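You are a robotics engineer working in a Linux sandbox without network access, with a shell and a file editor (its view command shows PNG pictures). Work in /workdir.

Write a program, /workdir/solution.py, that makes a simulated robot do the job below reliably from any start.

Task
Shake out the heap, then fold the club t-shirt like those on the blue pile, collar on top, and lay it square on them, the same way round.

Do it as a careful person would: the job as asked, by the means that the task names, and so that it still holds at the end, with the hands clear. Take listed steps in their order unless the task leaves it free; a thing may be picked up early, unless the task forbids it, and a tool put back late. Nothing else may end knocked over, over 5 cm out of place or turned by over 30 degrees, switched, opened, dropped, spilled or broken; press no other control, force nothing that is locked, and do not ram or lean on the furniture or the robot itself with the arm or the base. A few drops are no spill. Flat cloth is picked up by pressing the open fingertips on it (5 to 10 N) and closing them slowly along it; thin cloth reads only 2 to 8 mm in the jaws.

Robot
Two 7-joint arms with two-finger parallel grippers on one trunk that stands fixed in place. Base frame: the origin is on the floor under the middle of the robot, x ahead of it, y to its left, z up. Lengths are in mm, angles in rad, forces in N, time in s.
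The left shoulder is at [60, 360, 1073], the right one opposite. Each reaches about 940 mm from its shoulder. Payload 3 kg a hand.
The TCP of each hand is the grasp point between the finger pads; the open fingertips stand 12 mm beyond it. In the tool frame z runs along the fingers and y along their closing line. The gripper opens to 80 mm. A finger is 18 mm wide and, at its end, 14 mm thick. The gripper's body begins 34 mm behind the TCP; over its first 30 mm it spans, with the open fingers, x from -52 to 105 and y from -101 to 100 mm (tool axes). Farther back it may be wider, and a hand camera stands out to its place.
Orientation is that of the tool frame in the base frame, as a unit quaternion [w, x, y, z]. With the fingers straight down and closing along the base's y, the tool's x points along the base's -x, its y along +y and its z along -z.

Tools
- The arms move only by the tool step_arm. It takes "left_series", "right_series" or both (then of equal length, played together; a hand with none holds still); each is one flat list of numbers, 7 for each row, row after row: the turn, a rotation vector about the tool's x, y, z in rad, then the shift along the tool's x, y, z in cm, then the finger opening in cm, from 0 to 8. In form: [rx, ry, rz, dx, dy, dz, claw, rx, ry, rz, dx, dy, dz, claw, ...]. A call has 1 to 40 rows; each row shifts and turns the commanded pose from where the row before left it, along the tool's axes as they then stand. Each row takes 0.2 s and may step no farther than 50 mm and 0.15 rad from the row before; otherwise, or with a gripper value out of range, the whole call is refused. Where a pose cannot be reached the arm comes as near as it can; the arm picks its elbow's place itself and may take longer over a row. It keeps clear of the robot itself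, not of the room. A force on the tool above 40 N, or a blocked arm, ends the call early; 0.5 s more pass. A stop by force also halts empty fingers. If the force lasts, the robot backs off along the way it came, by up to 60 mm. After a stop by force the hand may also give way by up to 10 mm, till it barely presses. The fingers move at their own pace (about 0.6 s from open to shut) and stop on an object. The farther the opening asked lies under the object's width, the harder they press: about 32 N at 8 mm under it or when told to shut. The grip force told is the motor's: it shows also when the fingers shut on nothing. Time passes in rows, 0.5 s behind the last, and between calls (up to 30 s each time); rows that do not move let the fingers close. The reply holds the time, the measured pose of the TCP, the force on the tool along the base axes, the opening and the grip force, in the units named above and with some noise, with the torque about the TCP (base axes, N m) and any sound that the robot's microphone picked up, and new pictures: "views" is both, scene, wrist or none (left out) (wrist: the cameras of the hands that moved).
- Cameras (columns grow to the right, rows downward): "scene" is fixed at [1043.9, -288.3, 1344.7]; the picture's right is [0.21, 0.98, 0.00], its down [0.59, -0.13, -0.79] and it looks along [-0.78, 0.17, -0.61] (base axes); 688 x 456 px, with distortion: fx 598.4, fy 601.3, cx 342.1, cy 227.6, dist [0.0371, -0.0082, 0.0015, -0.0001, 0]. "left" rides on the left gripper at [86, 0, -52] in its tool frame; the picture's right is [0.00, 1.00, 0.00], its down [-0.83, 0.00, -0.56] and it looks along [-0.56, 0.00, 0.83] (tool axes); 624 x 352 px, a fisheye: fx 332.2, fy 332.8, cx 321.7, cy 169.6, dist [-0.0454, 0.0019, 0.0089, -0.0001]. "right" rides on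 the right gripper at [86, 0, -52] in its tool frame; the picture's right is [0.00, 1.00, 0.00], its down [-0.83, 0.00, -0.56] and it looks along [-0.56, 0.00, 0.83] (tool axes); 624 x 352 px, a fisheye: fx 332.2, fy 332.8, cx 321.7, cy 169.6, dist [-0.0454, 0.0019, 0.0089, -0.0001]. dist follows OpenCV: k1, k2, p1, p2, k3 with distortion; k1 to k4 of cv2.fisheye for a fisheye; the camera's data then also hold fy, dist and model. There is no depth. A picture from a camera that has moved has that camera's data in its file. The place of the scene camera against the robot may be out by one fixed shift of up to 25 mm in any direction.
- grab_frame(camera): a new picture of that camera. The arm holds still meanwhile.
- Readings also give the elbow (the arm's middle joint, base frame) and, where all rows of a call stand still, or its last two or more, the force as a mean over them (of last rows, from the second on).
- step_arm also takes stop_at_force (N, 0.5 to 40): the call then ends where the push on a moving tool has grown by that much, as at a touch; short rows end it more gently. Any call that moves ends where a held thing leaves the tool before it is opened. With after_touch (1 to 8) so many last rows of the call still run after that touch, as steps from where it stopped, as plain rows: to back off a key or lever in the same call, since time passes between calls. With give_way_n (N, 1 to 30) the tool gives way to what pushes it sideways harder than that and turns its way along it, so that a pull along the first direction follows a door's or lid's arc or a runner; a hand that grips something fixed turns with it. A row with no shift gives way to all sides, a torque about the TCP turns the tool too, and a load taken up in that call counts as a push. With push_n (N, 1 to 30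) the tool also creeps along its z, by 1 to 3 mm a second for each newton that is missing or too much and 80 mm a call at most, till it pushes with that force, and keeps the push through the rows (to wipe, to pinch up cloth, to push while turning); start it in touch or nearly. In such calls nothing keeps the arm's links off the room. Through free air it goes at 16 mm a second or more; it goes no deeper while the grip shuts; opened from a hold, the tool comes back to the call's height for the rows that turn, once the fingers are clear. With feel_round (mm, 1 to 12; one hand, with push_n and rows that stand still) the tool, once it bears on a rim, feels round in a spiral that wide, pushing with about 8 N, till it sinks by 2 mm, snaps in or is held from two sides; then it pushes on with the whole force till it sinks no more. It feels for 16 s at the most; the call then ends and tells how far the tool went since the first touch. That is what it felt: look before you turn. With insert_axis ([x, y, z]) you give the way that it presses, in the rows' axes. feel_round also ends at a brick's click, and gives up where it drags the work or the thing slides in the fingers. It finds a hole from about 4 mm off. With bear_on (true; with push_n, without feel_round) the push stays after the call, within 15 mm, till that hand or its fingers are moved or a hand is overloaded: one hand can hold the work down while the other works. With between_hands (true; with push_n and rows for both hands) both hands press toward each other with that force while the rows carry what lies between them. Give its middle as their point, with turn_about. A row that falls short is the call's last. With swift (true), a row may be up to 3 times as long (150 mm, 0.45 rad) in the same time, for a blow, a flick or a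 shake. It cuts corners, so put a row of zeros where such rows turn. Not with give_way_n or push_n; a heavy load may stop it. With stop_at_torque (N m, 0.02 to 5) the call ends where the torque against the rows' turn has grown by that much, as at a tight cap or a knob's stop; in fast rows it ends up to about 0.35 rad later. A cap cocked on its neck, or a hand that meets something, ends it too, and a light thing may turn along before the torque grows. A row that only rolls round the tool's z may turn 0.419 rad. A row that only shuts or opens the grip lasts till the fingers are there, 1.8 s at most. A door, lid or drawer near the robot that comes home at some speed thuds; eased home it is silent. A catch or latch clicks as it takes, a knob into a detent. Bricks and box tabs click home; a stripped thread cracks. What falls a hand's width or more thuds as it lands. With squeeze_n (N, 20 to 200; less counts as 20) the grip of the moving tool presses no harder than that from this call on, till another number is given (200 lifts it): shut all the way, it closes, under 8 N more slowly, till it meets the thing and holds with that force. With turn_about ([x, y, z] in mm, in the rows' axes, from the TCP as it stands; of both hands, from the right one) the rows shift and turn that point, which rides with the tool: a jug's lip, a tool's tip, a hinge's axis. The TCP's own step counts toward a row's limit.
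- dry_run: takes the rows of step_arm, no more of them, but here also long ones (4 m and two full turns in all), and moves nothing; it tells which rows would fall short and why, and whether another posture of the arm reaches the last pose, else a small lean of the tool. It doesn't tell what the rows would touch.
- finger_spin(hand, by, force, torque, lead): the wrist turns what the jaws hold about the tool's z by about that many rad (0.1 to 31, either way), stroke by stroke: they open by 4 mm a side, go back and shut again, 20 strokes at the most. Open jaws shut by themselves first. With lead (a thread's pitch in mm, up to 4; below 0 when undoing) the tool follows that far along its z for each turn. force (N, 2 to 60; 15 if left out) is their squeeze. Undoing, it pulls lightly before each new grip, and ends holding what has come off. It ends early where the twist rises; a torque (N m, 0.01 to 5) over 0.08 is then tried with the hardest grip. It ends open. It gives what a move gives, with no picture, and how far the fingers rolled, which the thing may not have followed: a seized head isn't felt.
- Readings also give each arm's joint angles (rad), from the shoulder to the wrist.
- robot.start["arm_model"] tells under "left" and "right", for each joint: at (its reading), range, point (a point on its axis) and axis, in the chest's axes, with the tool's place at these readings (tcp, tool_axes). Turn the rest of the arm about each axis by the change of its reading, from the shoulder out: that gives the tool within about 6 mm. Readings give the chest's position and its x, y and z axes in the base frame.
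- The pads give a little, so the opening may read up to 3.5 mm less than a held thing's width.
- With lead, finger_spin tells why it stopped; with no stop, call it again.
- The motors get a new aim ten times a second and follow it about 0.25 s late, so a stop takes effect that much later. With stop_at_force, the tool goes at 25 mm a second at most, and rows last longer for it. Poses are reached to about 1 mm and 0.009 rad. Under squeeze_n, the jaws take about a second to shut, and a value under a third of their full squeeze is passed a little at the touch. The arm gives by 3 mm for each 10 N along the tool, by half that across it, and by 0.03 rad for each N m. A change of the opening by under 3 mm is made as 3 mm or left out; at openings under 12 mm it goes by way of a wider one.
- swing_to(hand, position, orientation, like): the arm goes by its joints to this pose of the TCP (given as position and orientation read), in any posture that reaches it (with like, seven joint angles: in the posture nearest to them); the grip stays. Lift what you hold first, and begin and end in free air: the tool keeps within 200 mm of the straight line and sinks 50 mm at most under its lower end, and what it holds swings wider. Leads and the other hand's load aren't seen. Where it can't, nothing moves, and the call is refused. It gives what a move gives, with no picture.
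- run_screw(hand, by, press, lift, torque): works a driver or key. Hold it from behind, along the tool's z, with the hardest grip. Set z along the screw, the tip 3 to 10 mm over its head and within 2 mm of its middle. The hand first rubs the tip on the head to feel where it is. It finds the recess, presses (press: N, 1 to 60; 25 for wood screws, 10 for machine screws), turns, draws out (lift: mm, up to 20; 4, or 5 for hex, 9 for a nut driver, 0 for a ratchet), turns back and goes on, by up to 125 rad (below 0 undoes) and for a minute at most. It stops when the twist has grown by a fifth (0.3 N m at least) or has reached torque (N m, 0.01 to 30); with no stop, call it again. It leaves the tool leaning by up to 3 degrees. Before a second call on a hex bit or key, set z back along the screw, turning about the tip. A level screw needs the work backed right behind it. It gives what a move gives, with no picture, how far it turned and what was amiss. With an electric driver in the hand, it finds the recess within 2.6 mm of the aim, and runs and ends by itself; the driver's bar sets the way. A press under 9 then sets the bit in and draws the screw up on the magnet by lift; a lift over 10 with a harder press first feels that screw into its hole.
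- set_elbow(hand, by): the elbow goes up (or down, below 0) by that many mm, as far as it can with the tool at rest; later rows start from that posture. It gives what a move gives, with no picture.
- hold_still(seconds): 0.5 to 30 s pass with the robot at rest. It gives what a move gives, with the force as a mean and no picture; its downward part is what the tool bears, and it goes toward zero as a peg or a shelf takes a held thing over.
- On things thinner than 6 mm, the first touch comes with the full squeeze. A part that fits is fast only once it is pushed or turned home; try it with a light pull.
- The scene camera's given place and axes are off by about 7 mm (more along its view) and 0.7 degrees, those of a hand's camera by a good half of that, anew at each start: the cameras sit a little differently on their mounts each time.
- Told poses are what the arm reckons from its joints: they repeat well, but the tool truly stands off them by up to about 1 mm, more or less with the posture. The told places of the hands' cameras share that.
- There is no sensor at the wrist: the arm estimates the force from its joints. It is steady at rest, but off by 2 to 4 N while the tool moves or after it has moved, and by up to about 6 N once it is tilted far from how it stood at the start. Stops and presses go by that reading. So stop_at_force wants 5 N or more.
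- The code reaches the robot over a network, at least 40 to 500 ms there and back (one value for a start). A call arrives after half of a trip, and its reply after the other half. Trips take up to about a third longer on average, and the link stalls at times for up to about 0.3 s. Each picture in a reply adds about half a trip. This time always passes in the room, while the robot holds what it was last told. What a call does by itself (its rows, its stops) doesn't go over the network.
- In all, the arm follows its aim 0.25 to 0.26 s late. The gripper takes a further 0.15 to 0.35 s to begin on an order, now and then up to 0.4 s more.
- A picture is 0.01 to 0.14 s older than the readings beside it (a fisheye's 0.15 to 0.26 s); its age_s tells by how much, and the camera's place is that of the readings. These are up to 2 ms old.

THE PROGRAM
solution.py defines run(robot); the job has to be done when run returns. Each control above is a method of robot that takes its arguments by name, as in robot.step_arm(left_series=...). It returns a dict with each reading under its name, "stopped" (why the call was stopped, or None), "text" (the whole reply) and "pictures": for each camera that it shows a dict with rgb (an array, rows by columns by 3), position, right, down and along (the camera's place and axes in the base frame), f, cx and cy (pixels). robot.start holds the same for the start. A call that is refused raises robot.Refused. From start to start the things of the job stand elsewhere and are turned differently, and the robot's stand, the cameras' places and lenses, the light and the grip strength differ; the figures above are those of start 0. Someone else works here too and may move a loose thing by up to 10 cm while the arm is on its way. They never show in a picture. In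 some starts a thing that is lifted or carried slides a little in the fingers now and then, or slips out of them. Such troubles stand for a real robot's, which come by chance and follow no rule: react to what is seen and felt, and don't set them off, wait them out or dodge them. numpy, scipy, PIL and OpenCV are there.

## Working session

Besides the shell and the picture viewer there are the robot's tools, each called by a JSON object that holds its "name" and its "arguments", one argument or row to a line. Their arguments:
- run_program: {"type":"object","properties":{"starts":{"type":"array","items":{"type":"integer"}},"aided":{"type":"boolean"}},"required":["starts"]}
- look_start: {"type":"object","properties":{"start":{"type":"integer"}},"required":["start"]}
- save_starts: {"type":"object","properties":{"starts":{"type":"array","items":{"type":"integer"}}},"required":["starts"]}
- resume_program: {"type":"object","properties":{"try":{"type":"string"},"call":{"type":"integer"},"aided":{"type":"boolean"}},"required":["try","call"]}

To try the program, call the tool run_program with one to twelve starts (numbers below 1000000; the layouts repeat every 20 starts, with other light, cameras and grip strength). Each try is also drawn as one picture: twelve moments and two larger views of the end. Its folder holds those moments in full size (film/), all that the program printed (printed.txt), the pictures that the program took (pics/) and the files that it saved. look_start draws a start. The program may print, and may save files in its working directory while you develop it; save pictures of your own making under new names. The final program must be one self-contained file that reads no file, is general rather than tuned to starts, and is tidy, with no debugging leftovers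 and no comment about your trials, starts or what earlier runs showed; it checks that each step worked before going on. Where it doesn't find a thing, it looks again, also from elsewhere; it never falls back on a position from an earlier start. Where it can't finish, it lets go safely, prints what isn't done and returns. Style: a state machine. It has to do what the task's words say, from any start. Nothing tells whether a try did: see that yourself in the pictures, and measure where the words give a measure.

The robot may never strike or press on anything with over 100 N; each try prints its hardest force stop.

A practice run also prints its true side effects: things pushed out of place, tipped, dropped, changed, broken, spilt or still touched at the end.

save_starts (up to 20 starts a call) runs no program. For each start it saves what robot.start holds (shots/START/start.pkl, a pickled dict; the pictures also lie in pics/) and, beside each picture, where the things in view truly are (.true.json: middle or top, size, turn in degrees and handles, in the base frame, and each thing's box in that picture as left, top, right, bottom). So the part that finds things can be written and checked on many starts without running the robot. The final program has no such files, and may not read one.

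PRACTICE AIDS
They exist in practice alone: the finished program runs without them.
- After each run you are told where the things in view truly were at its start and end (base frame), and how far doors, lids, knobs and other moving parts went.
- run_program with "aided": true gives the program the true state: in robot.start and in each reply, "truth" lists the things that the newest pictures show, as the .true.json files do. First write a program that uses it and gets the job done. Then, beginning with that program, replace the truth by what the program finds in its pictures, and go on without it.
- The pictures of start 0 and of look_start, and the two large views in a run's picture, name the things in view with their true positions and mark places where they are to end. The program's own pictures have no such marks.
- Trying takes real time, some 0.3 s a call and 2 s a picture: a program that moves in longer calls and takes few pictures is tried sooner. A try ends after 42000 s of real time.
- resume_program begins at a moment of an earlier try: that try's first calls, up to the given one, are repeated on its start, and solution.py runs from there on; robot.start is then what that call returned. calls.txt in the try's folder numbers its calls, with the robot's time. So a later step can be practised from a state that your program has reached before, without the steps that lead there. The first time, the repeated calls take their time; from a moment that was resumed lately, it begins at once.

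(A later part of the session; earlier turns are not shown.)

{"name": "run_program", "arguments": {
  "starts": [1,4],
  "aided": true
}}

```text
start 1: the program crashed; ended at 455 s after 94 calls; force stops 0; side effects: shirt board was pushed out of place; club tee is still touched; picture: runs/011_start1/film.png
truly, at the start (base frame, mm): club t-shirt middle [639.0, -200.0, 775.0], its own corners (two of the hem, then the upper outer ends) [[558.0, -196.0, 742.0], [634.0, -177.0, 741.0], [655.0, -298.0, 741.0], [578.0, -127.0, 743.0]], the middle of its top edge [730.0, -253.0, 741.0], 17% lying open; folded club t-shirt middle [656.0, 132.0, 786.0], turned -63.0 degrees; folded club t-shirt middle [653.0, 134.0, 765.0], turned -65.0 degrees; shirt board middle [654.0, 132.0, 747.0], turned -64.0 degrees; parts box middle [452.0, -683.0, 1012.0], turned -178.0 degrees; parts box middle [461.0, -677.0, 972.0], turned -177.0 degrees; parts box middle [462.0, -686.0, 1060.0], turned -174.0 degrees
truly, at the end (base frame, mm): club t-shirt middle [549.0, -101.0, 749.0], its own corners (two of the hem, then the upper outer ends) [[560.0, -343.0, 781.0], [539.0, -346.0, 757.0], [606.0, 37.0, 747.0], [581.0, 26.0, 756.0]], the middle of its top edge [535.0, 112.0, 742.0], 49% lying open; parts box middle [461.0, -679.0, 622.0], turned -178.0 degrees; parts box middle [461.0, -677.0, 972.0], turned -177.0 degrees; parts box middle [460.0, -675.0, 577.0], turned 178.0 degrees; parts box middle [683.0, -678.0, 587.0], turned 174.0 degrees; parts box middle [682.0, -684.0, 967.0], turned -180.0 degrees; parts box middle [459.0, -675.0, 537.0], turned 178.0 degrees; parts box middle [689.0, -678.0, 1002.0], turned -179.0 degrees
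9 r[810,-260,774]e2 g3.5 q0.1,0.9 
 #89 put_down n30 425+0.6 l[470,85,764]e0 g3.2 q-0.6,0.9 r[470,-340,764]e1 g3.2 q0.1,0.7 
== fold_first_side -> fold_other_side t425 r8791
 #90 look n17 434+5.5 l[538,30,1212]e1 g79.9 q-0.3,1.7 r[538,-231,1213]e1 g79.9 q0.0,1.6 
  own [[697,-339,742],[518,-336,753],[589,57,747],[781,32,741],[515,130,742]] 0.73
  check fold_other_side True [3, -4, 5, 10, 14, 14, 6] (14, 22, 20, 20, 22, 22, 26)
 #91 pinch n18 441+3.0 l[752,15,775]e1 g3.0 q-1.0,1.1 r[679,-324,774]e1 g3.5 q0.3,0.6 
 #92 put_down n11 444+0.7 l[568,20,772]e1 g3.0 q-1.1,0.9 r[561,-320,773]e1 g3.5 q0.3,0.3 
== fold_other_side -> bring_pile t444 r9019
 #93 look n18 448+1.1 l[539,31,1212]e1 g79.9 q-0.3,1.7 r[539,-230,1213]e1 g79.9 q0.0,1.6 
  own [[562,-332,752],[536,-339,755],[602,49,747],[577,37,756],[529,122,742]] 0.49
  check fold_hem True [13, 22] (18, 26)
 #94 pinch n20 455+2.4 l[444,-334,781]e2 g0.0 q-1.4,0.8 r[590,-336,776]e2 g3.0 q0.4,0.4 
Traceback (most recent call last):
  File "solution.py", line 1111, in run
    Job(robot).run()
    ~~~~~~~~~~~~~~^^
  File "solution.py", line 1101, in run
    state = state()
  File "solution.py", line 1197, in bring_pile
    def bring_pile(self): return self.fold_hem() if self.home[2] > 20 else _bring(self)
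                                 ~~~~~~~~~~~~~^^
  File "solution.py", line 1136, in g
    r = f(self, *a, **k); L = self.arms.reply if cls is Job else None
  File "solution.py", line 1159, in fold_hem
    self.pinch_across({h: (self.shirt.end(pose, -1, v) + 12, v) for h, v in across.items()}, TABLE + 2)
    ~~~~~~~~~~~~~~~~~^^^^^^^^^^^^^^^^^^^^^^^^^^^^^^^^^^^^^^^^^^^^^^^^^^^^^^^^^^^^^^^^^^^^^^^^^^^^^^^^^^
  File "solution.py", line 1033, in pinch_across
    self.pinch({h: to_table(pose, p) for h, p in places.items()}, dict.fromkeys(HANDS, wrap(pose[2] + 90, 0, 180)), floor)
    ~~~~~~~~~~^^^^^^^^^^^^^^^^^^^^^^^^^^^^^^^^^^^^^^^^^^^^^^^^^^^^^^^^^^^^^^^^^^^^^^^^^^^^^^^^^^^^^^^^^^^^^^^^^^^^^^^^^^^^
  File "solution.py", line 793, in pinch
    if not a.play():
           ~~~~~~^^
  File "solution.py", line 1127, in _noisy_play
    if L['t'] > _LIMIT + _noisy_play.t0: raise SystemError('practice limit')
                                         ^^^^^^^^^^^^^^^^^^^^^^^^^^^^^^^^^^^
SystemError: practice limit

start 4: the program crashed; ended at 302 s after 70 calls; force stops 0; side effects: shirt board was pushed out of place; club tee is still touched; picture: runs/011_start4/film.png
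truly, at the start (base frame, mm): club t-shirt middle [621.0, -220.0, 775.0], its own corners (two of the hem, then the upper outer ends) [[702.0, -225.0, 742.0], [626.0, -243.0, 741.0], [604.0, -122.0, 741.0], [682.0, -293.0, 743.0]], the middle of its top edge [530.0, -167.0, 741.0], 17% lying open; folded club t-shirt middle [684.0, 140.0, 786.0], turned -102.0 degrees; parts box middle [458.0, -678.0, 1120.0], turned 178.0 degrees; parts box middle [462.0, -685.0, 1060.0], turned -174.0 degrees; parts box middle [452.0, -683.0, 1012.0], turned -177.0 degrees; folded club t-shirt middle [682.0, 138.0, 765.0], turned -104.0 degrees; parts box middle [461.0, -677.0, 972.0], turned -177.0 degrees; shirt board middle [682.0, 141.0, 747.0], turned -103.0 degrees; parts box middle [685.0, -681.0, 1050.0], turned -178.0 degrees; parts box middle [689.0, -678.0, 1002.0], turned -179.0 degrees; parts box middle [682.0, -683.0, 967.0], turned -180.0 degrees
truly, at the end (base frame, mm): club t-shirt middle [596.0, -115.0, 756.0], its own corners (two of the hem, then the upper outer ends) [[512.0, 82.0, 753.0], [595.0, 88.0, 742.0], [735.0, -169.0, 741.0], [488.0, -284.0, 770.0]], the middle of its top edge [606.0, -229.0, 749.0], 38% lying open; folded club t-shirt middle [662.0, 401.0, 786.0], turned -80.0 degrees; parts box middle [461.0, -679.0, 622.0], turned -178.0 degrees; folded club t-shirt middle [662.0, 411.0, 765.0], turned -83.0 degrees; parts box middle [460.0, -675.0, 577.0], turned 178.0 degrees
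[531,-14,749],[641,-278,742]] 0.52
  fit [956.  58. 226.] down share 0.5
  holds [76,sleeve,True,left] [114,shoulder,True,left] [119,shoulder,False,left] [146,sleeve,False,left] [{l:[788,150],r:[551,-19]}]
 #63 pinch n23 271+6.6 l[787,150,773]e2 g6.3 q-0.4,1.0 r[548,-17,773]e4 g3.3 q0.4,0.5 
 #64 hang n13 274+0.8 l[481,84,1274]e2 g4.4 q0.1,1.6 r[482,-194,1275]e2 g3.3 q-0.1,1.6 
 #65 hang n8 277+1.8 l[480,139,1276]e56 g4.4 q0.1,1.6 r[481,-248,1274]e57 g3.3 q-0.2,1.6 in row 5 (left hand): the force on the tool changed by as much
 #66 shake n10 279+-0.4 l[404,129,1251]e80 g4.4 q0.2,1.5 r[408,-241,1249]e78 g3.3 q-0.2,1.6 in row 4 (right hand): the arm was blocked (forearm on somethi
Trying again: a hand was stopped
 #67 recover n23 284+0.9 l[533,75,803]e6 g4.4 q-0.2,0.5 r[532,-292,798]e3 g3.3 q0.5,0.4 
 #68 recover n3 286+1.2 l[534,76,892]e2 g40.3 q-0.1,0.6 r[532,-292,889]e2 g40.3 q0.2,0.6 
 #69 look n12 290+0.8 l[540,30,1212]e1 g79.9 q0.1,1.7 r[538,-229,1213]e2 g79.9 q0.0,1.6 
  own [[512,83,753],[595,88,742],[735,-169,741],[491,-291,756],[607,-229,749]] 0.39
  fit [ 645. -339.   73.] down share 0.36
  holds [106,sleeve,True,right] [156,shoulder,True,right] [161,shoulder,False,right] [176,sleeve,False,right] [{r:[510,-275],l:[527,62]}]
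== spread -> begin_again t290 r5913
== begin_again -> hang_from_tip t290 r5913
 #70 pinch n24 301+7.1 l[401,450,1120]e1 g79.9 q-0.2,1.3 r[511,-274,774]e3 g4.4 q0.5,0.3 
Traceback (most recent call last):
  File "solution.py", line 1111, in run
    Job(robot).run()
    ~~~~~~~~~~~~~~^^
  File "solution.py", line 1101, in run
    state = state()
  File "solution.py", line 1136, in g
    r = f(self, *a, **k); L = self.arms.reply if cls is Job else None
  File "solution.py", line 938, in hang_from_tip
    self.pinch_along({hand: self.tip[0]}, self.tip[1])
    ~~~~~~~~~~~~~~~~^^^^^^^^^^^^^^^^^^^^^^^^^^^^^^^^^^
  File "solution.py", line 805, in pinch_along
    self.pinch(places, yaws)
    ~~~~~~~~~~^^^^^^^^^^^^^^
  File "solution.py", line 793, in pinch
    if not a.play():
           ~~~~~~^^
  File "solution.py", line 1127, in _noisy_play
    if L['t'] > _LIMIT + _noisy_play.t0: raise SystemError('practice limit')
                                         ^^^^^^^^^^^^^^^^^^^^^^^^^^^^^^^^^^^
SystemError: practice limit
```

```bash
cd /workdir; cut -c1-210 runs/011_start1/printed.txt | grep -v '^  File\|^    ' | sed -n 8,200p
```

```text
  own [[558,-196,742],[634,-177,741],[655,-298,741],[578,-127,743],[730,-253,741]] 0.17
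 #5 shake_out n13 22+3.5 l[400,371,1120]e1 g79.9 q-0.1,1.3 r[634,-212,872]e0 g4.6 q0.1,0.7 
 #6 shake_out n11 25+0.8 r[630,60,1240]e1 g4.6 q0.0,1.5 
 #7 shake n9 28+1.1 r[630,61,1241]e1 g4.6 q0.0,1.4 
 #8 look n33 36+1.2 l[539,30,1212]e1 g79.9 q0.1,1.7 r[539,-229,1213]e1 g79.7 q0.0,1.6 
  own [[554,-173,742],[621,-192,761],[707,-80,741],[526,-82,745],[652,-55,748]] 0.27
== shake_out -> hang_from_tip t36 r337
 #9 pinch n24 47+5.9 l[662,-72,773]e1 g7.3 q-0.3,0.9 r[400,-369,1120]e1 g79.7 q-0.2,1.3 
 #10 hang_from n14 50+0.6 l[630,-110,1370]e0 g7.3 q-0.1,1.1 
 #11 shake n9 53+1.1 l[629,-110,1370]e1 g7.3 q-0.1,1.1 
 #12 hang_from n25 59+0.6 l[800,200,830]e1 g4.6 q-0.2,1.0 
== hang_from_tip -> stretch_ends t59 r752
 #13 look n7 61+0.8 r[539,-179,1212]e1 g79.7 q0.1,1.6 
  own [[591,-188,748],[620,-73,742],[793,235,784],[620,30,751],[794,213,813]] 0.31
== stretch_ends -> hang_from_tip t61 r804
 #14 pinch n31 73+6.2 l[400,450,1119]e1 g39.7 q-0.0,1.2 r[604,-173,774]e0 g4.9 q0.0,0.4 
 #15 hang_from n14 77+0.7 r[630,-109,1371]e1 g4.6 q0.0,1.7 
 #16 shake n9 80+1.0 r[629,-109,1372]e2 g4.6 q0.0,1.7 
 #17 hang_from n25 85+0.7 r[800,-420,832]e2 g4.6 q0.2,0.9 
== hang_from_tip -> stretch_ends t85 r1156
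 #18 look n12 88+0.6 l[539,-40,1212]e1 g79.7 q-0.1,1.7 
  own [[776,-415,820],[737,-280,741],[615,-47,741],[639,-213,745],[588,-37,759]] 0.33
 #19 pinch n17 98+5.8 l[641,-10,774]e1 g7.8 q-0.6,0.8 r[800,-420,832]e2 g4.6 q0.2,0.9 
 #20 hang n10 101+1.4 l[480,105,1130]e1 g7.8 q0.2,1.2 r[481,-322,1131]e2 g4.6 q-0.1,1.2 
 #21 hang n6 104+1.5 l[481,146,1130]e39 g7.8 q0.3,1.2 r[481,-365,1131]e40 g4.9 q-0.1,1.2 in row 4 (left hand): the force on the tool changed by as much
 #22 shake n10 107+1.4 l[480,139,1130]e1 g7.8 q0.3,1.2 r[479,-358,1132]e3 g4.6 q-0.1,1.2 
 #23 put_down n19 112+1.5 l[774,138,765]e2 g7.8 q-0.9,0.5 r[774,-359,765]e2 g4.6 q0.3,0.2 
== stretch_ends -> spread t112 r2099
 #24 look n21 118+1.2 l[537,30,1214]e2 g79.9 q-0.0,1.7 r[539,-231,1213]e2 g79.9 q0.0,1.6 
  own [[764,-374,751],[530,-199,753],[703,129,741],[568,-122,749],[727,115,758]] 0.52
  fit [ 629. -275.   55.] down share 0.48
  holds [126,hem,True,left] [126,hem,True,right] [201,shoulder,True,right] [206,shoulder,False,right] [{l:[550,-197],r:[775,-358]}]
 #25 pinch n15 127+6.5 l[549,-197,775]e2 g3.0 q-0.6,0.9 r[774,-360,775]e2 g3.5 q0.3,0.8 
 #26 hang n14 131+0.6 l[479,76,1240]e1 g3.0 q0.2,1.5 r[479,-187,1239]e2 g3.5 q-0.1,1.5 
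 #27 hang n8 133+0.7 l[478,106,1240]e89 g3.0 q0.2,1.5 r[478,-214,1240]e91 g3.5 q-0.1,1.5 in row 3 (left hand): the force on the tool changed by as much
 #28 shake n10 136+0.6 l[477,98,1241]e1 g3.0 q0.2,1.5 r[478,-208,1240]e1 g3.5 q0.0,1.5 
 #29 put_down n22 141+1.5 l[833,98,764]e1 g3.0 q-0.8,0.7 r[833,-208,765]e2 g3.5 q-0.1,0.4 
== spread -> spread t141 r2766
 #30 look n19 146+1.2 l[540,31,1212]e1 g79.9 q-0.0,1.7 r[540,-232,1213]e2 g79.9 q0.1,1.6 
  own [[855,-195,769],[851,80,760],[497,130,763],[521,-211,758],[412,-65,731]] 0.87
  fit [856. -50. 182.] up share 0.88
  check lies_open False [2, 21, 0, 5, 21, -88] (22, 22, 20, 22, 45, 40)
  holds []
== spread -> begin_again t146 r2919
== begin_again -> hang_from_tip t146 r2919
 #31 pinch n19 154+3.7 l[487,138,774]e1 g4.6 q-0.6,0.4 r[400,-371,1120]e1 g79.9 q-0.0,1.3 
 #32 hang_from n16 158+0.9 l[630,-110,1371]e1 g4.6 q-0.4,1.1 
 #33 shake n9 161+1.0 l[629,-111,1372]e2 g4.6 q-0.4,1.1 
 #34 hang_from n25 166+0.6 l[800,200,830]e1 g4.6 q-0.6,1.1 
== hang_from_tip -> stretch_ends t166 r3302
 #35 look n7 169+0.8 r[540,-181,1212]e1 g79.9 q0.1,1.6 
  own [[628,-272,742],[702,-102,748],[805,188,831],[563,-116,749],[700,77,742]] 0.31
 #36 pinch n17 178+6.0 l[801,200,830]e1 g4.6 q-0.6,1.1 r[610,-255,774]e2 g5.1 q0.0,0.4 
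 #37 hang n10 181+0.8 l[480,131,1130]e1 g4.6 q0.3,1.2 r[479,-351,1130]e1 g5.1 q-0.0,1.2 
 #38 hang n4 184+2.2 l[481,177,1130]e8 g4.6 q0.3,1.2 r[480,-398,1130]e7 g5.1 q-0.1,1.2 in row 4 (left hand): the force on the tool changed by as much
 #39 shake n10 186+0.6 l[479,170,1131]e2 g4.6 q0.3,1.2 r[479,-390,1130]e1 g5.1 q-0.0,1.2 
 #40 put_down n19 191+0.8 l[775,169,766]e2 g4.6 q-1.0,0.5 r[774,-392,765]e2 g5.1 q0.1,0.2 
== stretch_ends -> spread t191 r4364
 #41 look n16 195+1.2 l[539,31,1213]e2 g79.9 q-0.1,1.7 r[540,-231,1213]e2 g79.7 q0.0,1.6 
  own [[791,-414,745],[587,-167,741],[839,115,741],[494,-202,748],[623,47,742]] 0.56
  fit [ 908. -309.  130.] down share 0.49
  holds [33,sleeve,True,right] [68,shoulder,True,right] [73,shoulder,False,right] [103,sleeve,False,right] [{r:[781,-395],l:[509,-202]}]
 #42 pinch n16 201+2.3 l[508,-200,774]e2 g3.2 q-0.7,0.9 r[780,-396,774]e2 g3.5 q0.1,0.8 
 #43 hang n14 205+1.5 l[479,105,1276]e1 g3.0 q-0.4,1.7 r[481,-215,1276]e2 g3.5 q-0.0,1.6 
 #44 hang n7 208+1.5 l[480,145,1277]e50 g3.0 q-0.5,1.7 r[480,-254,1275]e51 g3.5 q-0.0,1.6 in row 4 (left hand): the force on the tool changed by as much
 #45 shake n10 211+0.6 l[480,138,1276]e1 g3.0 q-0.5,1.7 r[479,-247,1276]e2 g3.5 q-0.0,1.6 
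 #46 put_down n23 216+0.6 l[843,135,763]e3 g3.2 q-1.1,0.7 r[799,-247,766]e2 g3.5 q-0.1,0.3 
== spread -> spread t216 r5107
 #47 look n19 221+1.2 l[539,30,1211]e2 g79.7 q-0.2,1.7 r[539,-231,1213]e1 g79.9 q0.1,1.6 
  own [[833,-262,755],[505,-277,750],[416,45,686],[871,45,749],[622,167,742]] 0.87
  fit [ 653. -277.   90.] down share 0.88
  holds [52,shoulder,True,right] [57,shoulder,False,right] [57,sleeve,True,right] [72,shoulder,False,right] [{r:[507,-260],l:[509,122]}]
 #48 pinch n16 232+7.7 l[509,122,772]e2 g3.2 q-1.0,0.6 r[507,-262,774]e1 g3.0 q-0.0,0.2 
 #49 hang n9 234+0.6 l[480,129,1193]e2 g3.2 q-0.4,1.5 r[480,-240,1196]e1 g3.0 q0.0,1.4 
 #50 hang n5 237+2.0 l[479,175,1194]e20 g3.2 q-0.5,1.5 r[479,-285,1196]e20 g3.0 q-0.0,1.4 in row 5 (left hand): the force on the tool changed by as much
 #51 shake n10 240+0.6 l[479,168,1194]e1 g3.2 q-0.5,1.5 r[478,-278,1196]e1 g3.0 q0.0,1.4 
 #52 put_down n22 245+0.7 l[840,167,764]e1 g3.2 q-1.0,0.7 r[840,-279,764]e1 g3.0 q-0.0,0.4 
== spread -> spread t245 r5836
 #53 look n18 250+1.2 l[539,31,1211]e2 g79.4 q-0.1,1.7 r[540,-231,1212]e1 g79.9 q0.1,1.6 
  own [[539,-241,748],[851,-280,757],[727,85,750],[488,124,748],[763,206,742]] 0.81
  fit [ 705. -259.   85.] up share 0.82
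  check lies_open False [37, 7, 8, 56, 27, -5] (22, 22, 20, 22, 45, 40)
  holds [24,shoulder,False,right] [63,sleeve,True,right] [63,sleeve,False,right] [89,shoulder,True,right] [{r:[559,-233],l:[598,155]}]
 #54 pinch n17 260+7.1 l[598,156,773]e1 g3.2 q-0.9,0.7 r[560,-235,773]e3 g3.8 q0.1,0.3 
 #55 hang n10 263+0.6 l[679,80,1195]e2 g3.2 q-0.5,1.6 r[680,-299,1195]e1 g3.8 q0.0,1.4 
 #56 hang n5 265+1.1 l[679,102,1194]e38 g3.2 q-0.5,1.6 r[680,-322,1194]e38 g3.8 q0.0,1.4 in row 3 (left hand): the force on the tool changed by as much
 #57 shake n10 268+1.1 l[679,95,1194]e1 g3.2 q-0.5,1.6 r[680,-316,1194]e1 g3.8 q0.0,1.4 
 #58 put_down n24 274+0.8 l[471,95,764]e1 g3.0 q-0.6,0.9 r[471,-316,764]e2 g3.8 q0.2,0.7 
== spread -> spread t274 r6426
 #59 look n17 278+1.3 l[540,32,1213]e2 g79.7 q-0.2,1.7 r[539,-231,1213]e1 g79.9 q0.0,1.6 
  own [[438,-323,742],[762,-325,742],[867,45,748],[526,45,741],[609,152,742]] 0.91
  fit [ 596. -311.   89.] up share 0.92
  check lies_open True [6, 19, 5, 7, 12, -1] (22, 22, 20, 22, 45, 40)
== spread -> fold_first_side t278 r6472
 #60 pinch n17 288+6.2 l[731,106,774]e1 g4.1 q-0.9,1.0 r[700,-304,774]e2 g4.6 q0.3,0.6 
 #61 put_down n29 294+0.7 l[470,80,764]e1 g3.8 q-0.8,1.0 r[470,-335,764]e2 g3.2 q0.2,0.7 
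== fold_first_side -> fold_other_side t294 r6779
 #62 look n17 299+1.0 l[539,32,1212]e2 g79.7 q-0.2,1.7 r[539,-231,1212]e1 g79.9 q0.0,1.6 
  own [[709,-369,742],[509,-348,748],[596,43,753],[819,-2,742],[568,117,742]] 0.77
  check fold_other_side True [3, -10, 3, 6, 19, 9, 4] (14, 22, 20, 20, 22, 22, 26)
 #63 pinch n18 309+6.5 l[779,-12,776]e0 g3.8 q-0.9,0.8 r[687,-352,773]e2 g3.2 q0.5,0.6 
 #64 put_down n11 313+1.5 l[568,-3,771]e1 g3.8 q-0.9,0.8 r[562,-348,771]e2 g3.2 q0.5,0.4 
== fold_other_side -> bring_pile t313 r7074
 #65 look n18 317+1.0 l[539,32,1212]e2 g79.9 q-0.2,1.7 r[540,-231,1212]e1 g79.7 q0.0,1.6 
  own [[572,-356,752],[527,-352,747],[593,40,751],[595,9,759],[567,115,742]] 0.48
  check fold_hem True [14, 25] (18, 26)
 #66 pinch n20 324+2.5 l[449,-342,783]e2 g0.0 q-1.4,0.7 r[594,-355,775]e2 g2.7 q0.6,0.5 
Trying again: the cloth is not in the fingers
 #67 recover n1 325+0.7 r[594,-355,775]e2 g2.7 q0.6,0.5 
 #68 recover n3 327+2.0 l[450,-341,872]e3 g40.0 q-1.3,0.8 r[594,-355,865]e2 g39.7 q0.4,0.6 
 #69 look n15 332+1.4 l[540,32,1213]e2 g79.9 q-0.2,1.7 r[539,-230,1211]e1 g79.7 q-0.0,1.6 
  own [[536,-368,760],[525,-367,746],[598,23,751],[599,-7,759],[573,99,742]] 0.48
  fit [ 617. -377.   89.] down share 0.47
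  holds [158,shoulder,True,right] [163,shoulder,False,right] [201,sleeve,True,right] [271,sleeve,False,right] [{r:[468,-355],l:[474,42]}]
 #70 pinch n17 337+1.9 l[474,44,773]e2 g5.1 q-1.1,0.7 r[468,-356,772]e3 g4.1 q0.6,0.2 
 #71 hang n9 339+0.7 l[479,137,1195]e2 g5.1 q-0.5,1.5 r[479,-247,1194]e2 g3.8 q-0.2,1.4 
 #72 hang n4 341+1.2 l[480,160,1196]e35 g5.1 q-0.6,1.5 r[480,-269,1193]e36 g3.8 q-0.2,1.4 in row 3 (left hand): the force on the tool changed by as much
 #73 shake n10 344+0.6 l[479,153,1195]e2 g5.1 q-0.5,1.5 r[480,-261,1194]e2 g3.8 q-0.1,1.4 
 #74 put_down n22 349+0.8 l[839,151,763]e2 g5.1 q-1.1,0.7 r[840,-263,765]e3 g4.1 q0.1,0.4 
== spread -> spread t349 r7676
 #75 look n18 354+1.2 l[538,31,1211]e2 g79.9 q-0.2,1.7 r[540,-231,1213]e1 g79.9 q0.1,1.6 
  own [[609,-284,751],[828,-264,743],[755,127,741],[501,90,748],[767,203,742]] 0.79
  fit [ 772. -259.   93.] up share 0.81
  check lies_open False [64, 20, 6, 40, 19, 3] (22, 22, 20, 22, 45, 40)
  holds [40,shoulder,False,right] [75,sleeve,True,right] [75,sleeve,False,right] [105,shoulder,True,right] [{r:[622,-269],l:[607,136]}]
 #76 pinch n16 363+6.2 l[607,137,773]e2 g3.5 q-1.0,0.8 r[622,-270,774]e1 g4.1 q0.0,0.4 
 #77 hang n9 366+0.6 l[678,85,1194]e2 g3.5 q-0.6,1.6 r[680,-307,1196]e2 g4.1 q0.0,1.5 
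 #78 hang n4 368+1.3 l[678,109,1193]e31 g3.5 q-0.6,1.6 r[680,-330,1195]e30 g4.1 q0.0,1.4 in row 3 (right hand): the force on the tool changed by as muc
 #79 shake n10 372+1.7 l[678,103,1194]e2 g3.5 q-0.6,1.6 r[680,-324,1196]e2 g4.1 q0.0,1.4 
 #80 put_down n24 378+1.4 l[471,103,765]e2 g3.2 q-0.8,0.9 r[471,-324,764]e2 g3.8 q0.1,0.7 
== spread -> spread t378 r8243
 #81 look n17 382+1.0 l[540,32,1213]e2 g79.9 q-0.2,1.7 r[540,-231,1213]e1 g79.9 q0.0,1.6 
  own [[436,-317,752],[772,-309,753],[866,50,741],[516,63,741],[610,159,742]] 0.93
  fit [ 584. -300.   86.] up share 0.95
  check lies_open False [15, 26, 11, 12, 18, -4] (22, 22, 20, 22, 45, 40)
  holds [69,shoulder,True,right] [71,shoulder,False,right] [74,shoulder,False,right] [116,hem,True,left] [{r:[747,-294],l:[756,97]}]
 #82 pinch n17 392+6.8 l[757,97,774]e1 g3.0 q-1.0,1.1 r[748,-297,774]e3 g3.5 q0.2,0.7 
 #83 hang n11 396+1.3 l[482,135,1196]e2 g3.0 q-0.5,1.5 r[481,-244,1195]e1 g3.5 q-0.1,1.4 
 #84 hang n5 398+1.0 l[481,157,1195]e38 g3.0 q-0.6,1.5 r[480,-265,1194]e40 g3.5 q-0.1,1.4 in row 3 (right hand): the force on the tool changed by as muc
 #85 shake n10 401+1.3 l[481,149,1196]e1 g3.0 q-0.6,1.5 r[479,-257,1196]e2 g3.5 q-0.1,1.4 
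 #86 put_down n22 407+1.4 l[839,148,764]e2 g3.0 q-1.2,0.7 r[840,-259,765]e2 g3.5 q0.1,0.4 
== spread -> spread t407 r8590
 #87 look n18 412+1.2 l[538,30,1212]e2 g79.9 q-0.2,1.7 r[539,-231,1212]e1 g79.9 q0.0,1.6 
  own [[549,-285,752],[861,-266,741],[764,123,742],[441,92,750],[707,199,742]] 0.89
  fit [ 707. -265.   92.] up share 0.91
  check lies_open True [18, 16, 4, 10, 14, 2] (22, 22, 20, 22, 45, 40)
== spread -> fold_first_side t412 r8629
 #88 pinch n18 418+3.1 l[818,161,774]e1 g3.2 q-0.8,0.9 r[810,-260,774]e2 g3.5 q0.1,0.9 
 #89 put_down n30 425+0.6 l[470,85,764]e0 g3.2 q-0.6,0.9 r[470,-340,764]e1 g3.2 q0.1,0.7 
== fold_first_side -> fold_other_side t425 r8791
 #90 look n17 434+5.5 l[538,30,1212]e1 g79.9 q-0.3,1.7 r[538,-231,1213]e1 g79.9 q0.0,1.6 
  own [[697,-339,742],[518,-336,753],[589,57,747],[781,32,741],[515,130,742]] 0.73
  check fold_other_side True [3, -4, 5, 10, 14, 14, 6] (14, 22, 20, 20, 22, 22, 26)
 #91 pinch n18 441+3.0 l[752,15,775]e1 g3.0 q-1.0,1.1 r[679,-324,774]e1 g3.5 q0.3,0.6 
 #92 put_down n11 444+0.7 l[568,20,772]e1 g3.0 q-1.1,0.9 r[561,-320,773]e1 g3.5 q0.3,0.3 
== fold_other_side -> bring_pile t444 r9019
 #93 look n18 448+1.1 l[539,31,1212]e1 g79.9 q-0.3,1.7 r[539,-230,1213]e1 g79.9 q0.0,1.6 
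  own [[562,-332,752],[536,-339,755],[602,49,747],[577,37,756],[529,122,742]] 0.49
  check fold_hem True [13, 22] (18, 26)
 #94 pinch n20 455+2.4 l[444,-334,781]e2 g0.0 q-1.4,0.8 r[590,-336,776]e2 g3.0 q0.4,0.4 
Traceback (most recent call last):
SystemError: practice limit
```

```bash
cd /workdir && cat tools/tops.py; ls runs/011_start1 runs/011_start1/pics | head -150 | tr '\n' ' '
```

```text
import sys,glob,os; sys.path.insert(0,'/workdir/tools')
from geo import *; from mont import mont
def tops(run,s=2.0,x0=370,x1=1000,y0=-420,y1=340,z=743):
    out=[]; d=run+'/pics' if os.path.isdir(run+'/pics') else run
    for n in sorted({os.path.basename(f)[:3] for f in glob.glob(d+'/???_*.png')}):
        C=[load(f) for f in (f'{d}/{n}_left.png',f'{d}/{n}_right.png') if os.path.exists(f)]
        C=[c for c in C if abs(c['position'][2]-1280)<12 and abs(c['along'][2]+.92)<.02 and c['position'][1]<100]
        if not C: continue
        X,Y=np.meshgrid(np.arange(x1,x0,-s),np.arange(y1,y0,-s),indexing='ij'); acc=0; W=1e-9
        for c in C:
            uv=project(c,np.stack([X,Y,np.full_like(X,z)],-1)); u,v=uv[...,0],uv[...,1]; a=np.abs(u-c['cx'])
            w=((u>1)&(u<622)&(v>1)&(v<350))*np.where((v>228)&(a>80)&(a<160+.9*(v-228)),1e-4,1)*np.exp(-a/25)*1e6
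            acc=acc+ortho(c,z,x0,x1,y0,y1,s)*w[...,None]; W=W+w
        out.append((n,grid((acc/W[...,None]).astype(np.uint8),x1,y1,s)))
    return out
if __name__=='__main__':
    A=[a for a in sys.argv[1:] if '=' not in a]; K=dict(a.split('=') for a in sys.argv[1:] if '=' in a)
    T=[(r[-7:]+' '+t[0],t[1]) for r in A for t in tops(r,float(K.get('s',2.5))) if int(K.get('a',0))<=int(t[0])<=int(K.get('b',999))]
    mont([t[1] for t in T],'/workdir/view/a.png',int(K.get('c',5)),1,[t[0] for t in T])
runs/011_start1: calls.txt film film.png pics printed.txt solution.py  runs/011_start1/pics: 000_left.json 000_left.png 000_right.json 000_right.png 000_scene.json 000_scene.png 001_left.json 001_left.png 001_right.json 001_right.png 004_left.json 004_left.png 004_right.json 004_right.png 005_left.json 005_left.png 005_right.json 005_right.png 012_left.json 012_left.png 012_right.json 012_right.png 021_right.json 021_right.png 029_left.json 029_left.png 038_left.json 038_left.png 038_right.json 038_right.png 046_left.json 046_left.png 046_right.json 046_right.png 054_right.json 054_right.png 062_left.json 062_left.png 062_right.json 062_right.png 069_left.json 069_left.png 069_right.json 069_right.png 077_left.json 077_left.png 077_right.json 077_right.png 085_left.json 085_left.png 085_right.json 085_right.png 089_left.json 089_left.png 089_right.json 089_right.png 093_left.json 093_left.png 093_right.json 093_right.png 098_left.json 098_left.png 098_right.json 098_right.png 105_left.json 105_left.png 105_right.json 105_right.png 112_left.json 112_left.png 112_right.json 112_right.png 119_left.json 119_left.png 119_right.json 119_right.png 123_left.json 123_left.png 123_right.json 123_right.png 127_left.json 127_left.png 127_right.json 127_right.png 
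```

```bash
cd /workdir && python3 tools/tops.py runs/011_start1 s=2.0 c=5 && cp view/a.png view/b.png && python3 tools/tops.py runs/011_start4 s=2.4 c=6; cut -c1-200 runs/011_start4/printed.txt | grep -v '^  File\|^    \|own' | sed -n 10,120p
```

```text
 #6 look n9 26+1.4 l[540,30,1212]e0 g79.9 q0.1,1.7 r[540,-230,1213]e1 g79.9 q0.1,1.6 
 #7 shake_out n13 35+6.3 l[400,370,1120]e0 g79.9 q-0.1,1.3 r[628,-220,872]e0 g3.7 q-0.1,0.7 
 #8 shake_out n11 38+1.0 r[629,60,1240]e1 g3.7 q-0.1,1.5 
 #9 shake n9 41+1.2 r[629,60,1241]e1 g3.7 q-0.1,1.5 
 #10 look n33 49+1.3 l[539,30,1212]e1 g79.9 q0.1,1.7 r[540,-230,1213]e1 g79.9 q0.1,1.6 
== shake_out -> hang_from_tip t49 r406
 #11 pinch n23 60+6.5 l[696,-54,774]e1 g5.9 q-0.3,0.9 r[400,-370,1120]e1 g79.9 q0.1,1.3 
 #12 hang_from n14 64+0.8 l[630,-110,1370]e1 g4.1 q-0.1,1.1 
 #13 shake n9 67+1.2 l[630,-110,1370]e0 g4.1 q-0.1,1.1 
 #14 hang_from n25 73+0.8 l[800,201,830]e1 g4.1 q-0.2,1.0 
== hang_from_tip -> stretch_ends t73 r757
 #15 look n7 75+0.8 r[539,-180,1213]e1 g79.9 q0.1,1.6 
 #16 pinch n14 79+1.8 l[800,201,830]e1 g4.1 q-0.2,1.0 r[518,-180,775]e1 g4.1 q-0.3,0.3 
 #17 hang n11 83+1.5 l[480,120,1130]e0 g4.1 q0.1,1.2 r[479,-340,1130]e1 g4.1 q0.1,1.2 
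 #18 hang n5 86+1.8 l[480,159,1130]e26 g4.4 q0.1,1.2 r[480,-380,1130]e25 g4.1 q0.1,1.2 in row 4 (left hand): the force on the tool changed by as much
 #19 shake n10 89+0.8 l[479,151,1130]e0 g4.1 q0.1,1.2 r[479,-372,1131]e1 g4.1 q0.1,1.2 
== stretch_ends -> spread t93 r1182
 #21 look n17 99+1.9 l[539,32,1213]e2 g79.9 q0.1,1.7 r[540,-231,1213]e1 g79.9 q0.1,1.6 
  holds [69,hem,True,left] [69,hem,True,right] [113,sleeve,True,right] [183,sleeve,False,right] [{l:[491,80],r:[495,-235]}]
 #22 pinch n16 109+7.2 l[491,82,774]e2 g3.7 q-0.3,0.4 r[495,-235,774]e1 g3.3 q0.1,0.2 
 #23 hang n10 112+0.7 l[480,97,1240]e2 g3.7 q0.1,1.5 r[481,-206,1240]e1 g3.3 q0.0,1.5 
 #24 hang n7 114+0.8 l[479,120,1239]e76 g3.7 q0.1,1.5 r[480,-228,1240]e77 g3.3 q-0.0,1.5 in row 3 (left hand): the force on the tool changed by as much
 #25 shake n10 117+1.5 l[478,112,1240]e1 g3.7 q0.1,1.5 r[480,-220,1241]e1 g3.3 q-0.0,1.5 
== spread -> spread t123 r1983
 #27 look n19 129+2.1 l[540,31,1213]e1 g79.9 q0.1,1.7 r[540,-231,1213]e1 g79.5 q0.1,1.6 
  holds []
== spread -> begin_again t129 r2018
== begin_again -> hang_from_tip t129 r2018
 #28 pinch n29 142+6.5 l[401,451,1120]e1 g79.9 q-0.2,1.3 r[500,-261,774]e1 g6.3 q0.4,0.3 
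 #29 hang_from n18 146+0.8 r[631,-111,1371]e2 g3.7 q0.1,1.7 
 #30 shake n9 149+1.4 r[630,-111,1371]e1 g3.7 q0.1,1.7 
 #31 hang_from n25 155+0.7 r[800,-422,832]e3 g3.7 q0.4,1.0 
== hang_from_tip -> stretch_ends t155 r2677
 #32 look n12 158+0.8 l[540,-38,1213]e2 g79.9 q0.1,1.7 
 #33 pinch n14 167+6.2 l[548,-23,774]e3 g6.7 q-0.2,0.6 r[799,-422,831]e2 g3.7 q0.4,1.0 
 #34 hang n11 171+1.5 l[481,120,1131]e2 g6.3 q0.1,1.2 r[480,-340,1132]e2 g3.7 q-0.3,1.3 
 #35 hang n5 174+2.4 l[480,175,1130]e10 g5.9 q0.1,1.2 r[480,-393,1132]e12 g3.7 q-0.3,1.3 in row 5 (left hand): the force on the tool changed by as much
 #36 shake n10 176+-0.6 l[449,167,1121]e32 g5.9 q0.1,1.2 r[452,-384,1121]e30 g3.7 q-0.3,1.3 in row 3 (right hand): the arm was blocked; the commanded pose
Trying again: a hand was stopped
 #37 recover n19 180+0.8 l[529,164,798]e2 g5.9 q-0.2,0.4 r[528,-389,798]e6 g3.7 q0.5,0.4 
 #38 recover n3 182+1.1 l[530,165,888]e3 g40.0 q-0.1,0.6 r[528,-389,887]e1 g40.0 q0.2,0.6 
 #39 look n11 186+1.6 l[541,29,1211]e3 g79.9 q0.1,1.7 r[543,-227,1210]e5 g79.9 q0.0,1.6 
  holds [172,shoulder,True,left] [177,shoulder,False,left] [206,sleeve,True,left] [276,sleeve,False,left] [{l:[527,123],r:[510,-324]}]
== spread -> begin_again t186 r3337
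== begin_again -> hang_from_tip t186 r3337
 #40 pinch n19 189+-0.7 l[540,27,1211]e465 g44.0 q0.1,1.7 r[459,-310,1153]e90 g79.9 q-0.2,1.4 in row 5 (right hand): the arm was blocked (forearm on somethi
Trying again: a hand did not get to the cloth
 #41 recover n3 191+1.3 l[540,27,1301]e1 g40.0 q0.0,2.0 r[458,-310,1243]e1 g40.0 q-0.2,1.6 
 #42 look n4 192+1.0 l[539,30,1213]e0 g79.9 q0.1,1.7 r[539,-229,1213]e1 g79.9 q0.0,1.6 
  holds [170,shoulder,True,left] [175,shoulder,False,left] [208,sleeve,True,left] [278,sleeve,False,left] [{l:[527,123],r:[510,-322]}]
== spread -> begin_again t192 r3354
== begin_again -> hang_from_tip t192 r3354
 #43 pinch n19 196+-0.7 l[538,30,1213]e467 g44.0 q0.1,1.7 r[446,-323,1148]e71 g79.9 q-0.2,1.4 in row 5 (right hand): the arm was blocked (forearm on somethi
Trying again: a hand did not get to the cloth
 #44 recover n3 197+1.2 l[539,30,1303]e1 g40.0 q0.0,2.0 r[446,-323,1238]e1 g40.0 q-0.2,1.6 
 #45 look n4 199+0.9 l[540,31,1212]e1 g79.9 q0.1,1.7 r[540,-230,1213]e1 g79.9 q0.0,1.6 
  holds [172,shoulder,True,left] [177,shoulder,False,left] [207,sleeve,True,left] [277,sleeve,False,left] [{l:[528,124],r:[511,-324]}]
== spread -> begin_again t199 r3368
== begin_again -> hang_from_tip t199 r3368
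 #46 pinch n19 202+-0.5 l[539,28,1212]e466 g44.0 q0.1,1.7 r[426,-343,1134]e40 g79.9 q-0.2,1.3 in row 6 (right hand): the arm was blocked; the commanded pose
Trying again: a hand did not get to the cloth
 #47 recover n3 204+1.5 l[539,29,1302]e1 g40.0 q0.0,2.0 r[425,-342,1224]e1 g40.0 q-0.2,1.6 
 #48 look n5 206+0.9 l[539,31,1212]e1 g79.9 q0.1,1.7 r[539,-230,1213]e0 g79.9 q0.0,1.6 
  holds [170,shoulder,True,left] [175,shoulder,False,left] [207,sleeve,True,left] [277,sleeve,False,left] [{l:[527,123],r:[510,-322]}]
== spread -> begin_again t206 r3387
== begin_again -> hang_from_tip t206 r3387
 #49 pinch n19 209+-1.0 l[539,32,1210]e463 g44.0 q0.1,1.7 r[403,-366,1122]e6 g79.9 q-0.3,1.3 in row 7 (right hand): the arm was blocked; the commanded pose
Trying again: a hand did not get to the cloth
 #50 recover n3 211+1.4 l[540,32,1300]e0 g40.0 q0.0,1.9 r[404,-366,1212]e1 g40.0 q-0.2,1.5 
 #51 look n5 213+0.8 l[539,29,1213]e1 g79.9 q0.1,1.7 r[540,-230,1211]e1 g79.9 q0.0,1.6 
  holds [170,shoulder,True,left] [175,shoulder,False,left] [207,sleeve,True,left] [277,sleeve,False,left] [{l:[525,119],r:[507,-326]}]
== spread -> begin_again t213 r3437
== begin_again -> hang_from_tip t213 r3437
 #52 pinch n19 220+3.7 l[521,185,774]e1 g4.4 q-0.2,0.3 r[400,-370,1119]e1 g79.9 q-0.3,1.3 
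 #53 hang_from n16 225+1.0 l[630,-111,1369]e1 g4.4 q-0.2,1.1 
 #54 shake n9 228+1.2 l[631,-110,1370]e1 g4.4 q-0.2,1.1 
 #55 hang_from n25 234+0.8 l[800,199,830]e2 g4.4 q-0.2,1.0 
== hang_from_tip -> stretch_ends t234 r4199
 #56 look n7 236+0.7 r[540,-179,1211]e1 g79.9 q0.1,1.6 
 #57 pinch n14 241+2.6 l[799,199,830]e1 g4.4 q-0.2,1.0 r[564,-244,772]e3 g4.1 q0.3,0.4 
 #58 hang n10 245+1.6 l[480,136,1130]e0 g4.4 q0.1,1.2 r[481,-356,1129]e2 g4.1 q-0.2,1.2 
 #59 hang n4 247+1.9 l[480,184,1130]e1 g4.4 q0.1,1.2 r[481,-404,1128]e2 g4.1 q-0.2,1.2 
 #60 shake n10 250+0.8 l[480,176,1131]e1 g4.4 q0.1,1.2 r[481,-396,1129]e2 g4.1 q-0.2,1.2 
== stretch_ends -> spread t255 r5030
 #62 look n16 259+1.5 l[540,29,1213]e1 g79.5 q0.1,1.7 r[540,-229,1212]e1 g79.9 q0.0,1.6 
  holds [76,sleeve,True,left] [114,shoulder,True,left] [119,shoulder,False,left] [146,sleeve,False,left] [{l:[788,150],r:[551,-19]}]
 #63 pinch n23 271+6.6 l[787,150,773]e2 g6.3 q-0.4,1.0 r[548,-17,773]e4 g3.3 q0.4,0.5 
 #64 hang n13 274+0.8 l[481,84,1274]e2 g4.4 q0.1,1.6 r[482,-194,1275]e2 g3.3 q-0.1,1.6 
 #65 hang n8 277+1.8 l[480,139,1276]e56 g4.4 q0.1,1.6 r[481,-248,1274]e57 g3.3 q-0.2,1.6 in row 5 (left hand): the force on the tool changed by as much
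 #66 shake n10 279+-0.4 l[404,129,1251]e80 g4.4 q0.2,1.5 r[408,-241,1249]e78 g3.3 q-0.2,1.6 in row 4 (right hand): the arm was blocked (forearm on somethi
Trying again: a hand was stopped
 #67 recover n23 284+0.9 l[533,75,803]e6 g4.4 q-0.2,0.5 r[532,-292,798]e3 g3.3 q0.5,0.4 
 #68 recover n3 286+1.2 l[534,76,892]e2 g40.3 q-0.1,0.6 r[532,-292,889]e2 g40.3 q0.2,0.6 
 #69 look n12 290+0.8 l[540,30,1212]e1 g79.9 q0.1,1.7 r[538,-229,1213]e2 g79.9 q0.0,1.6 
  holds [106,sleeve,True,right] [156,shoulder,True,right] [161,shoulder,False,right] [176,sleeve,False,right] [{r:[510,-275],l:[527,62]}]
== spread -> begin_again t290 r5913
== begin_again -> hang_from_tip t290 r5913
 #70 pinch n24 301+7.1 l[401,450,1120]e1 g79.9 q-0.2,1.3 r[511,-274,774]e3 g4.4 q0.5,0.3 
Traceback (most recent call last):
SystemError: practice limit
```

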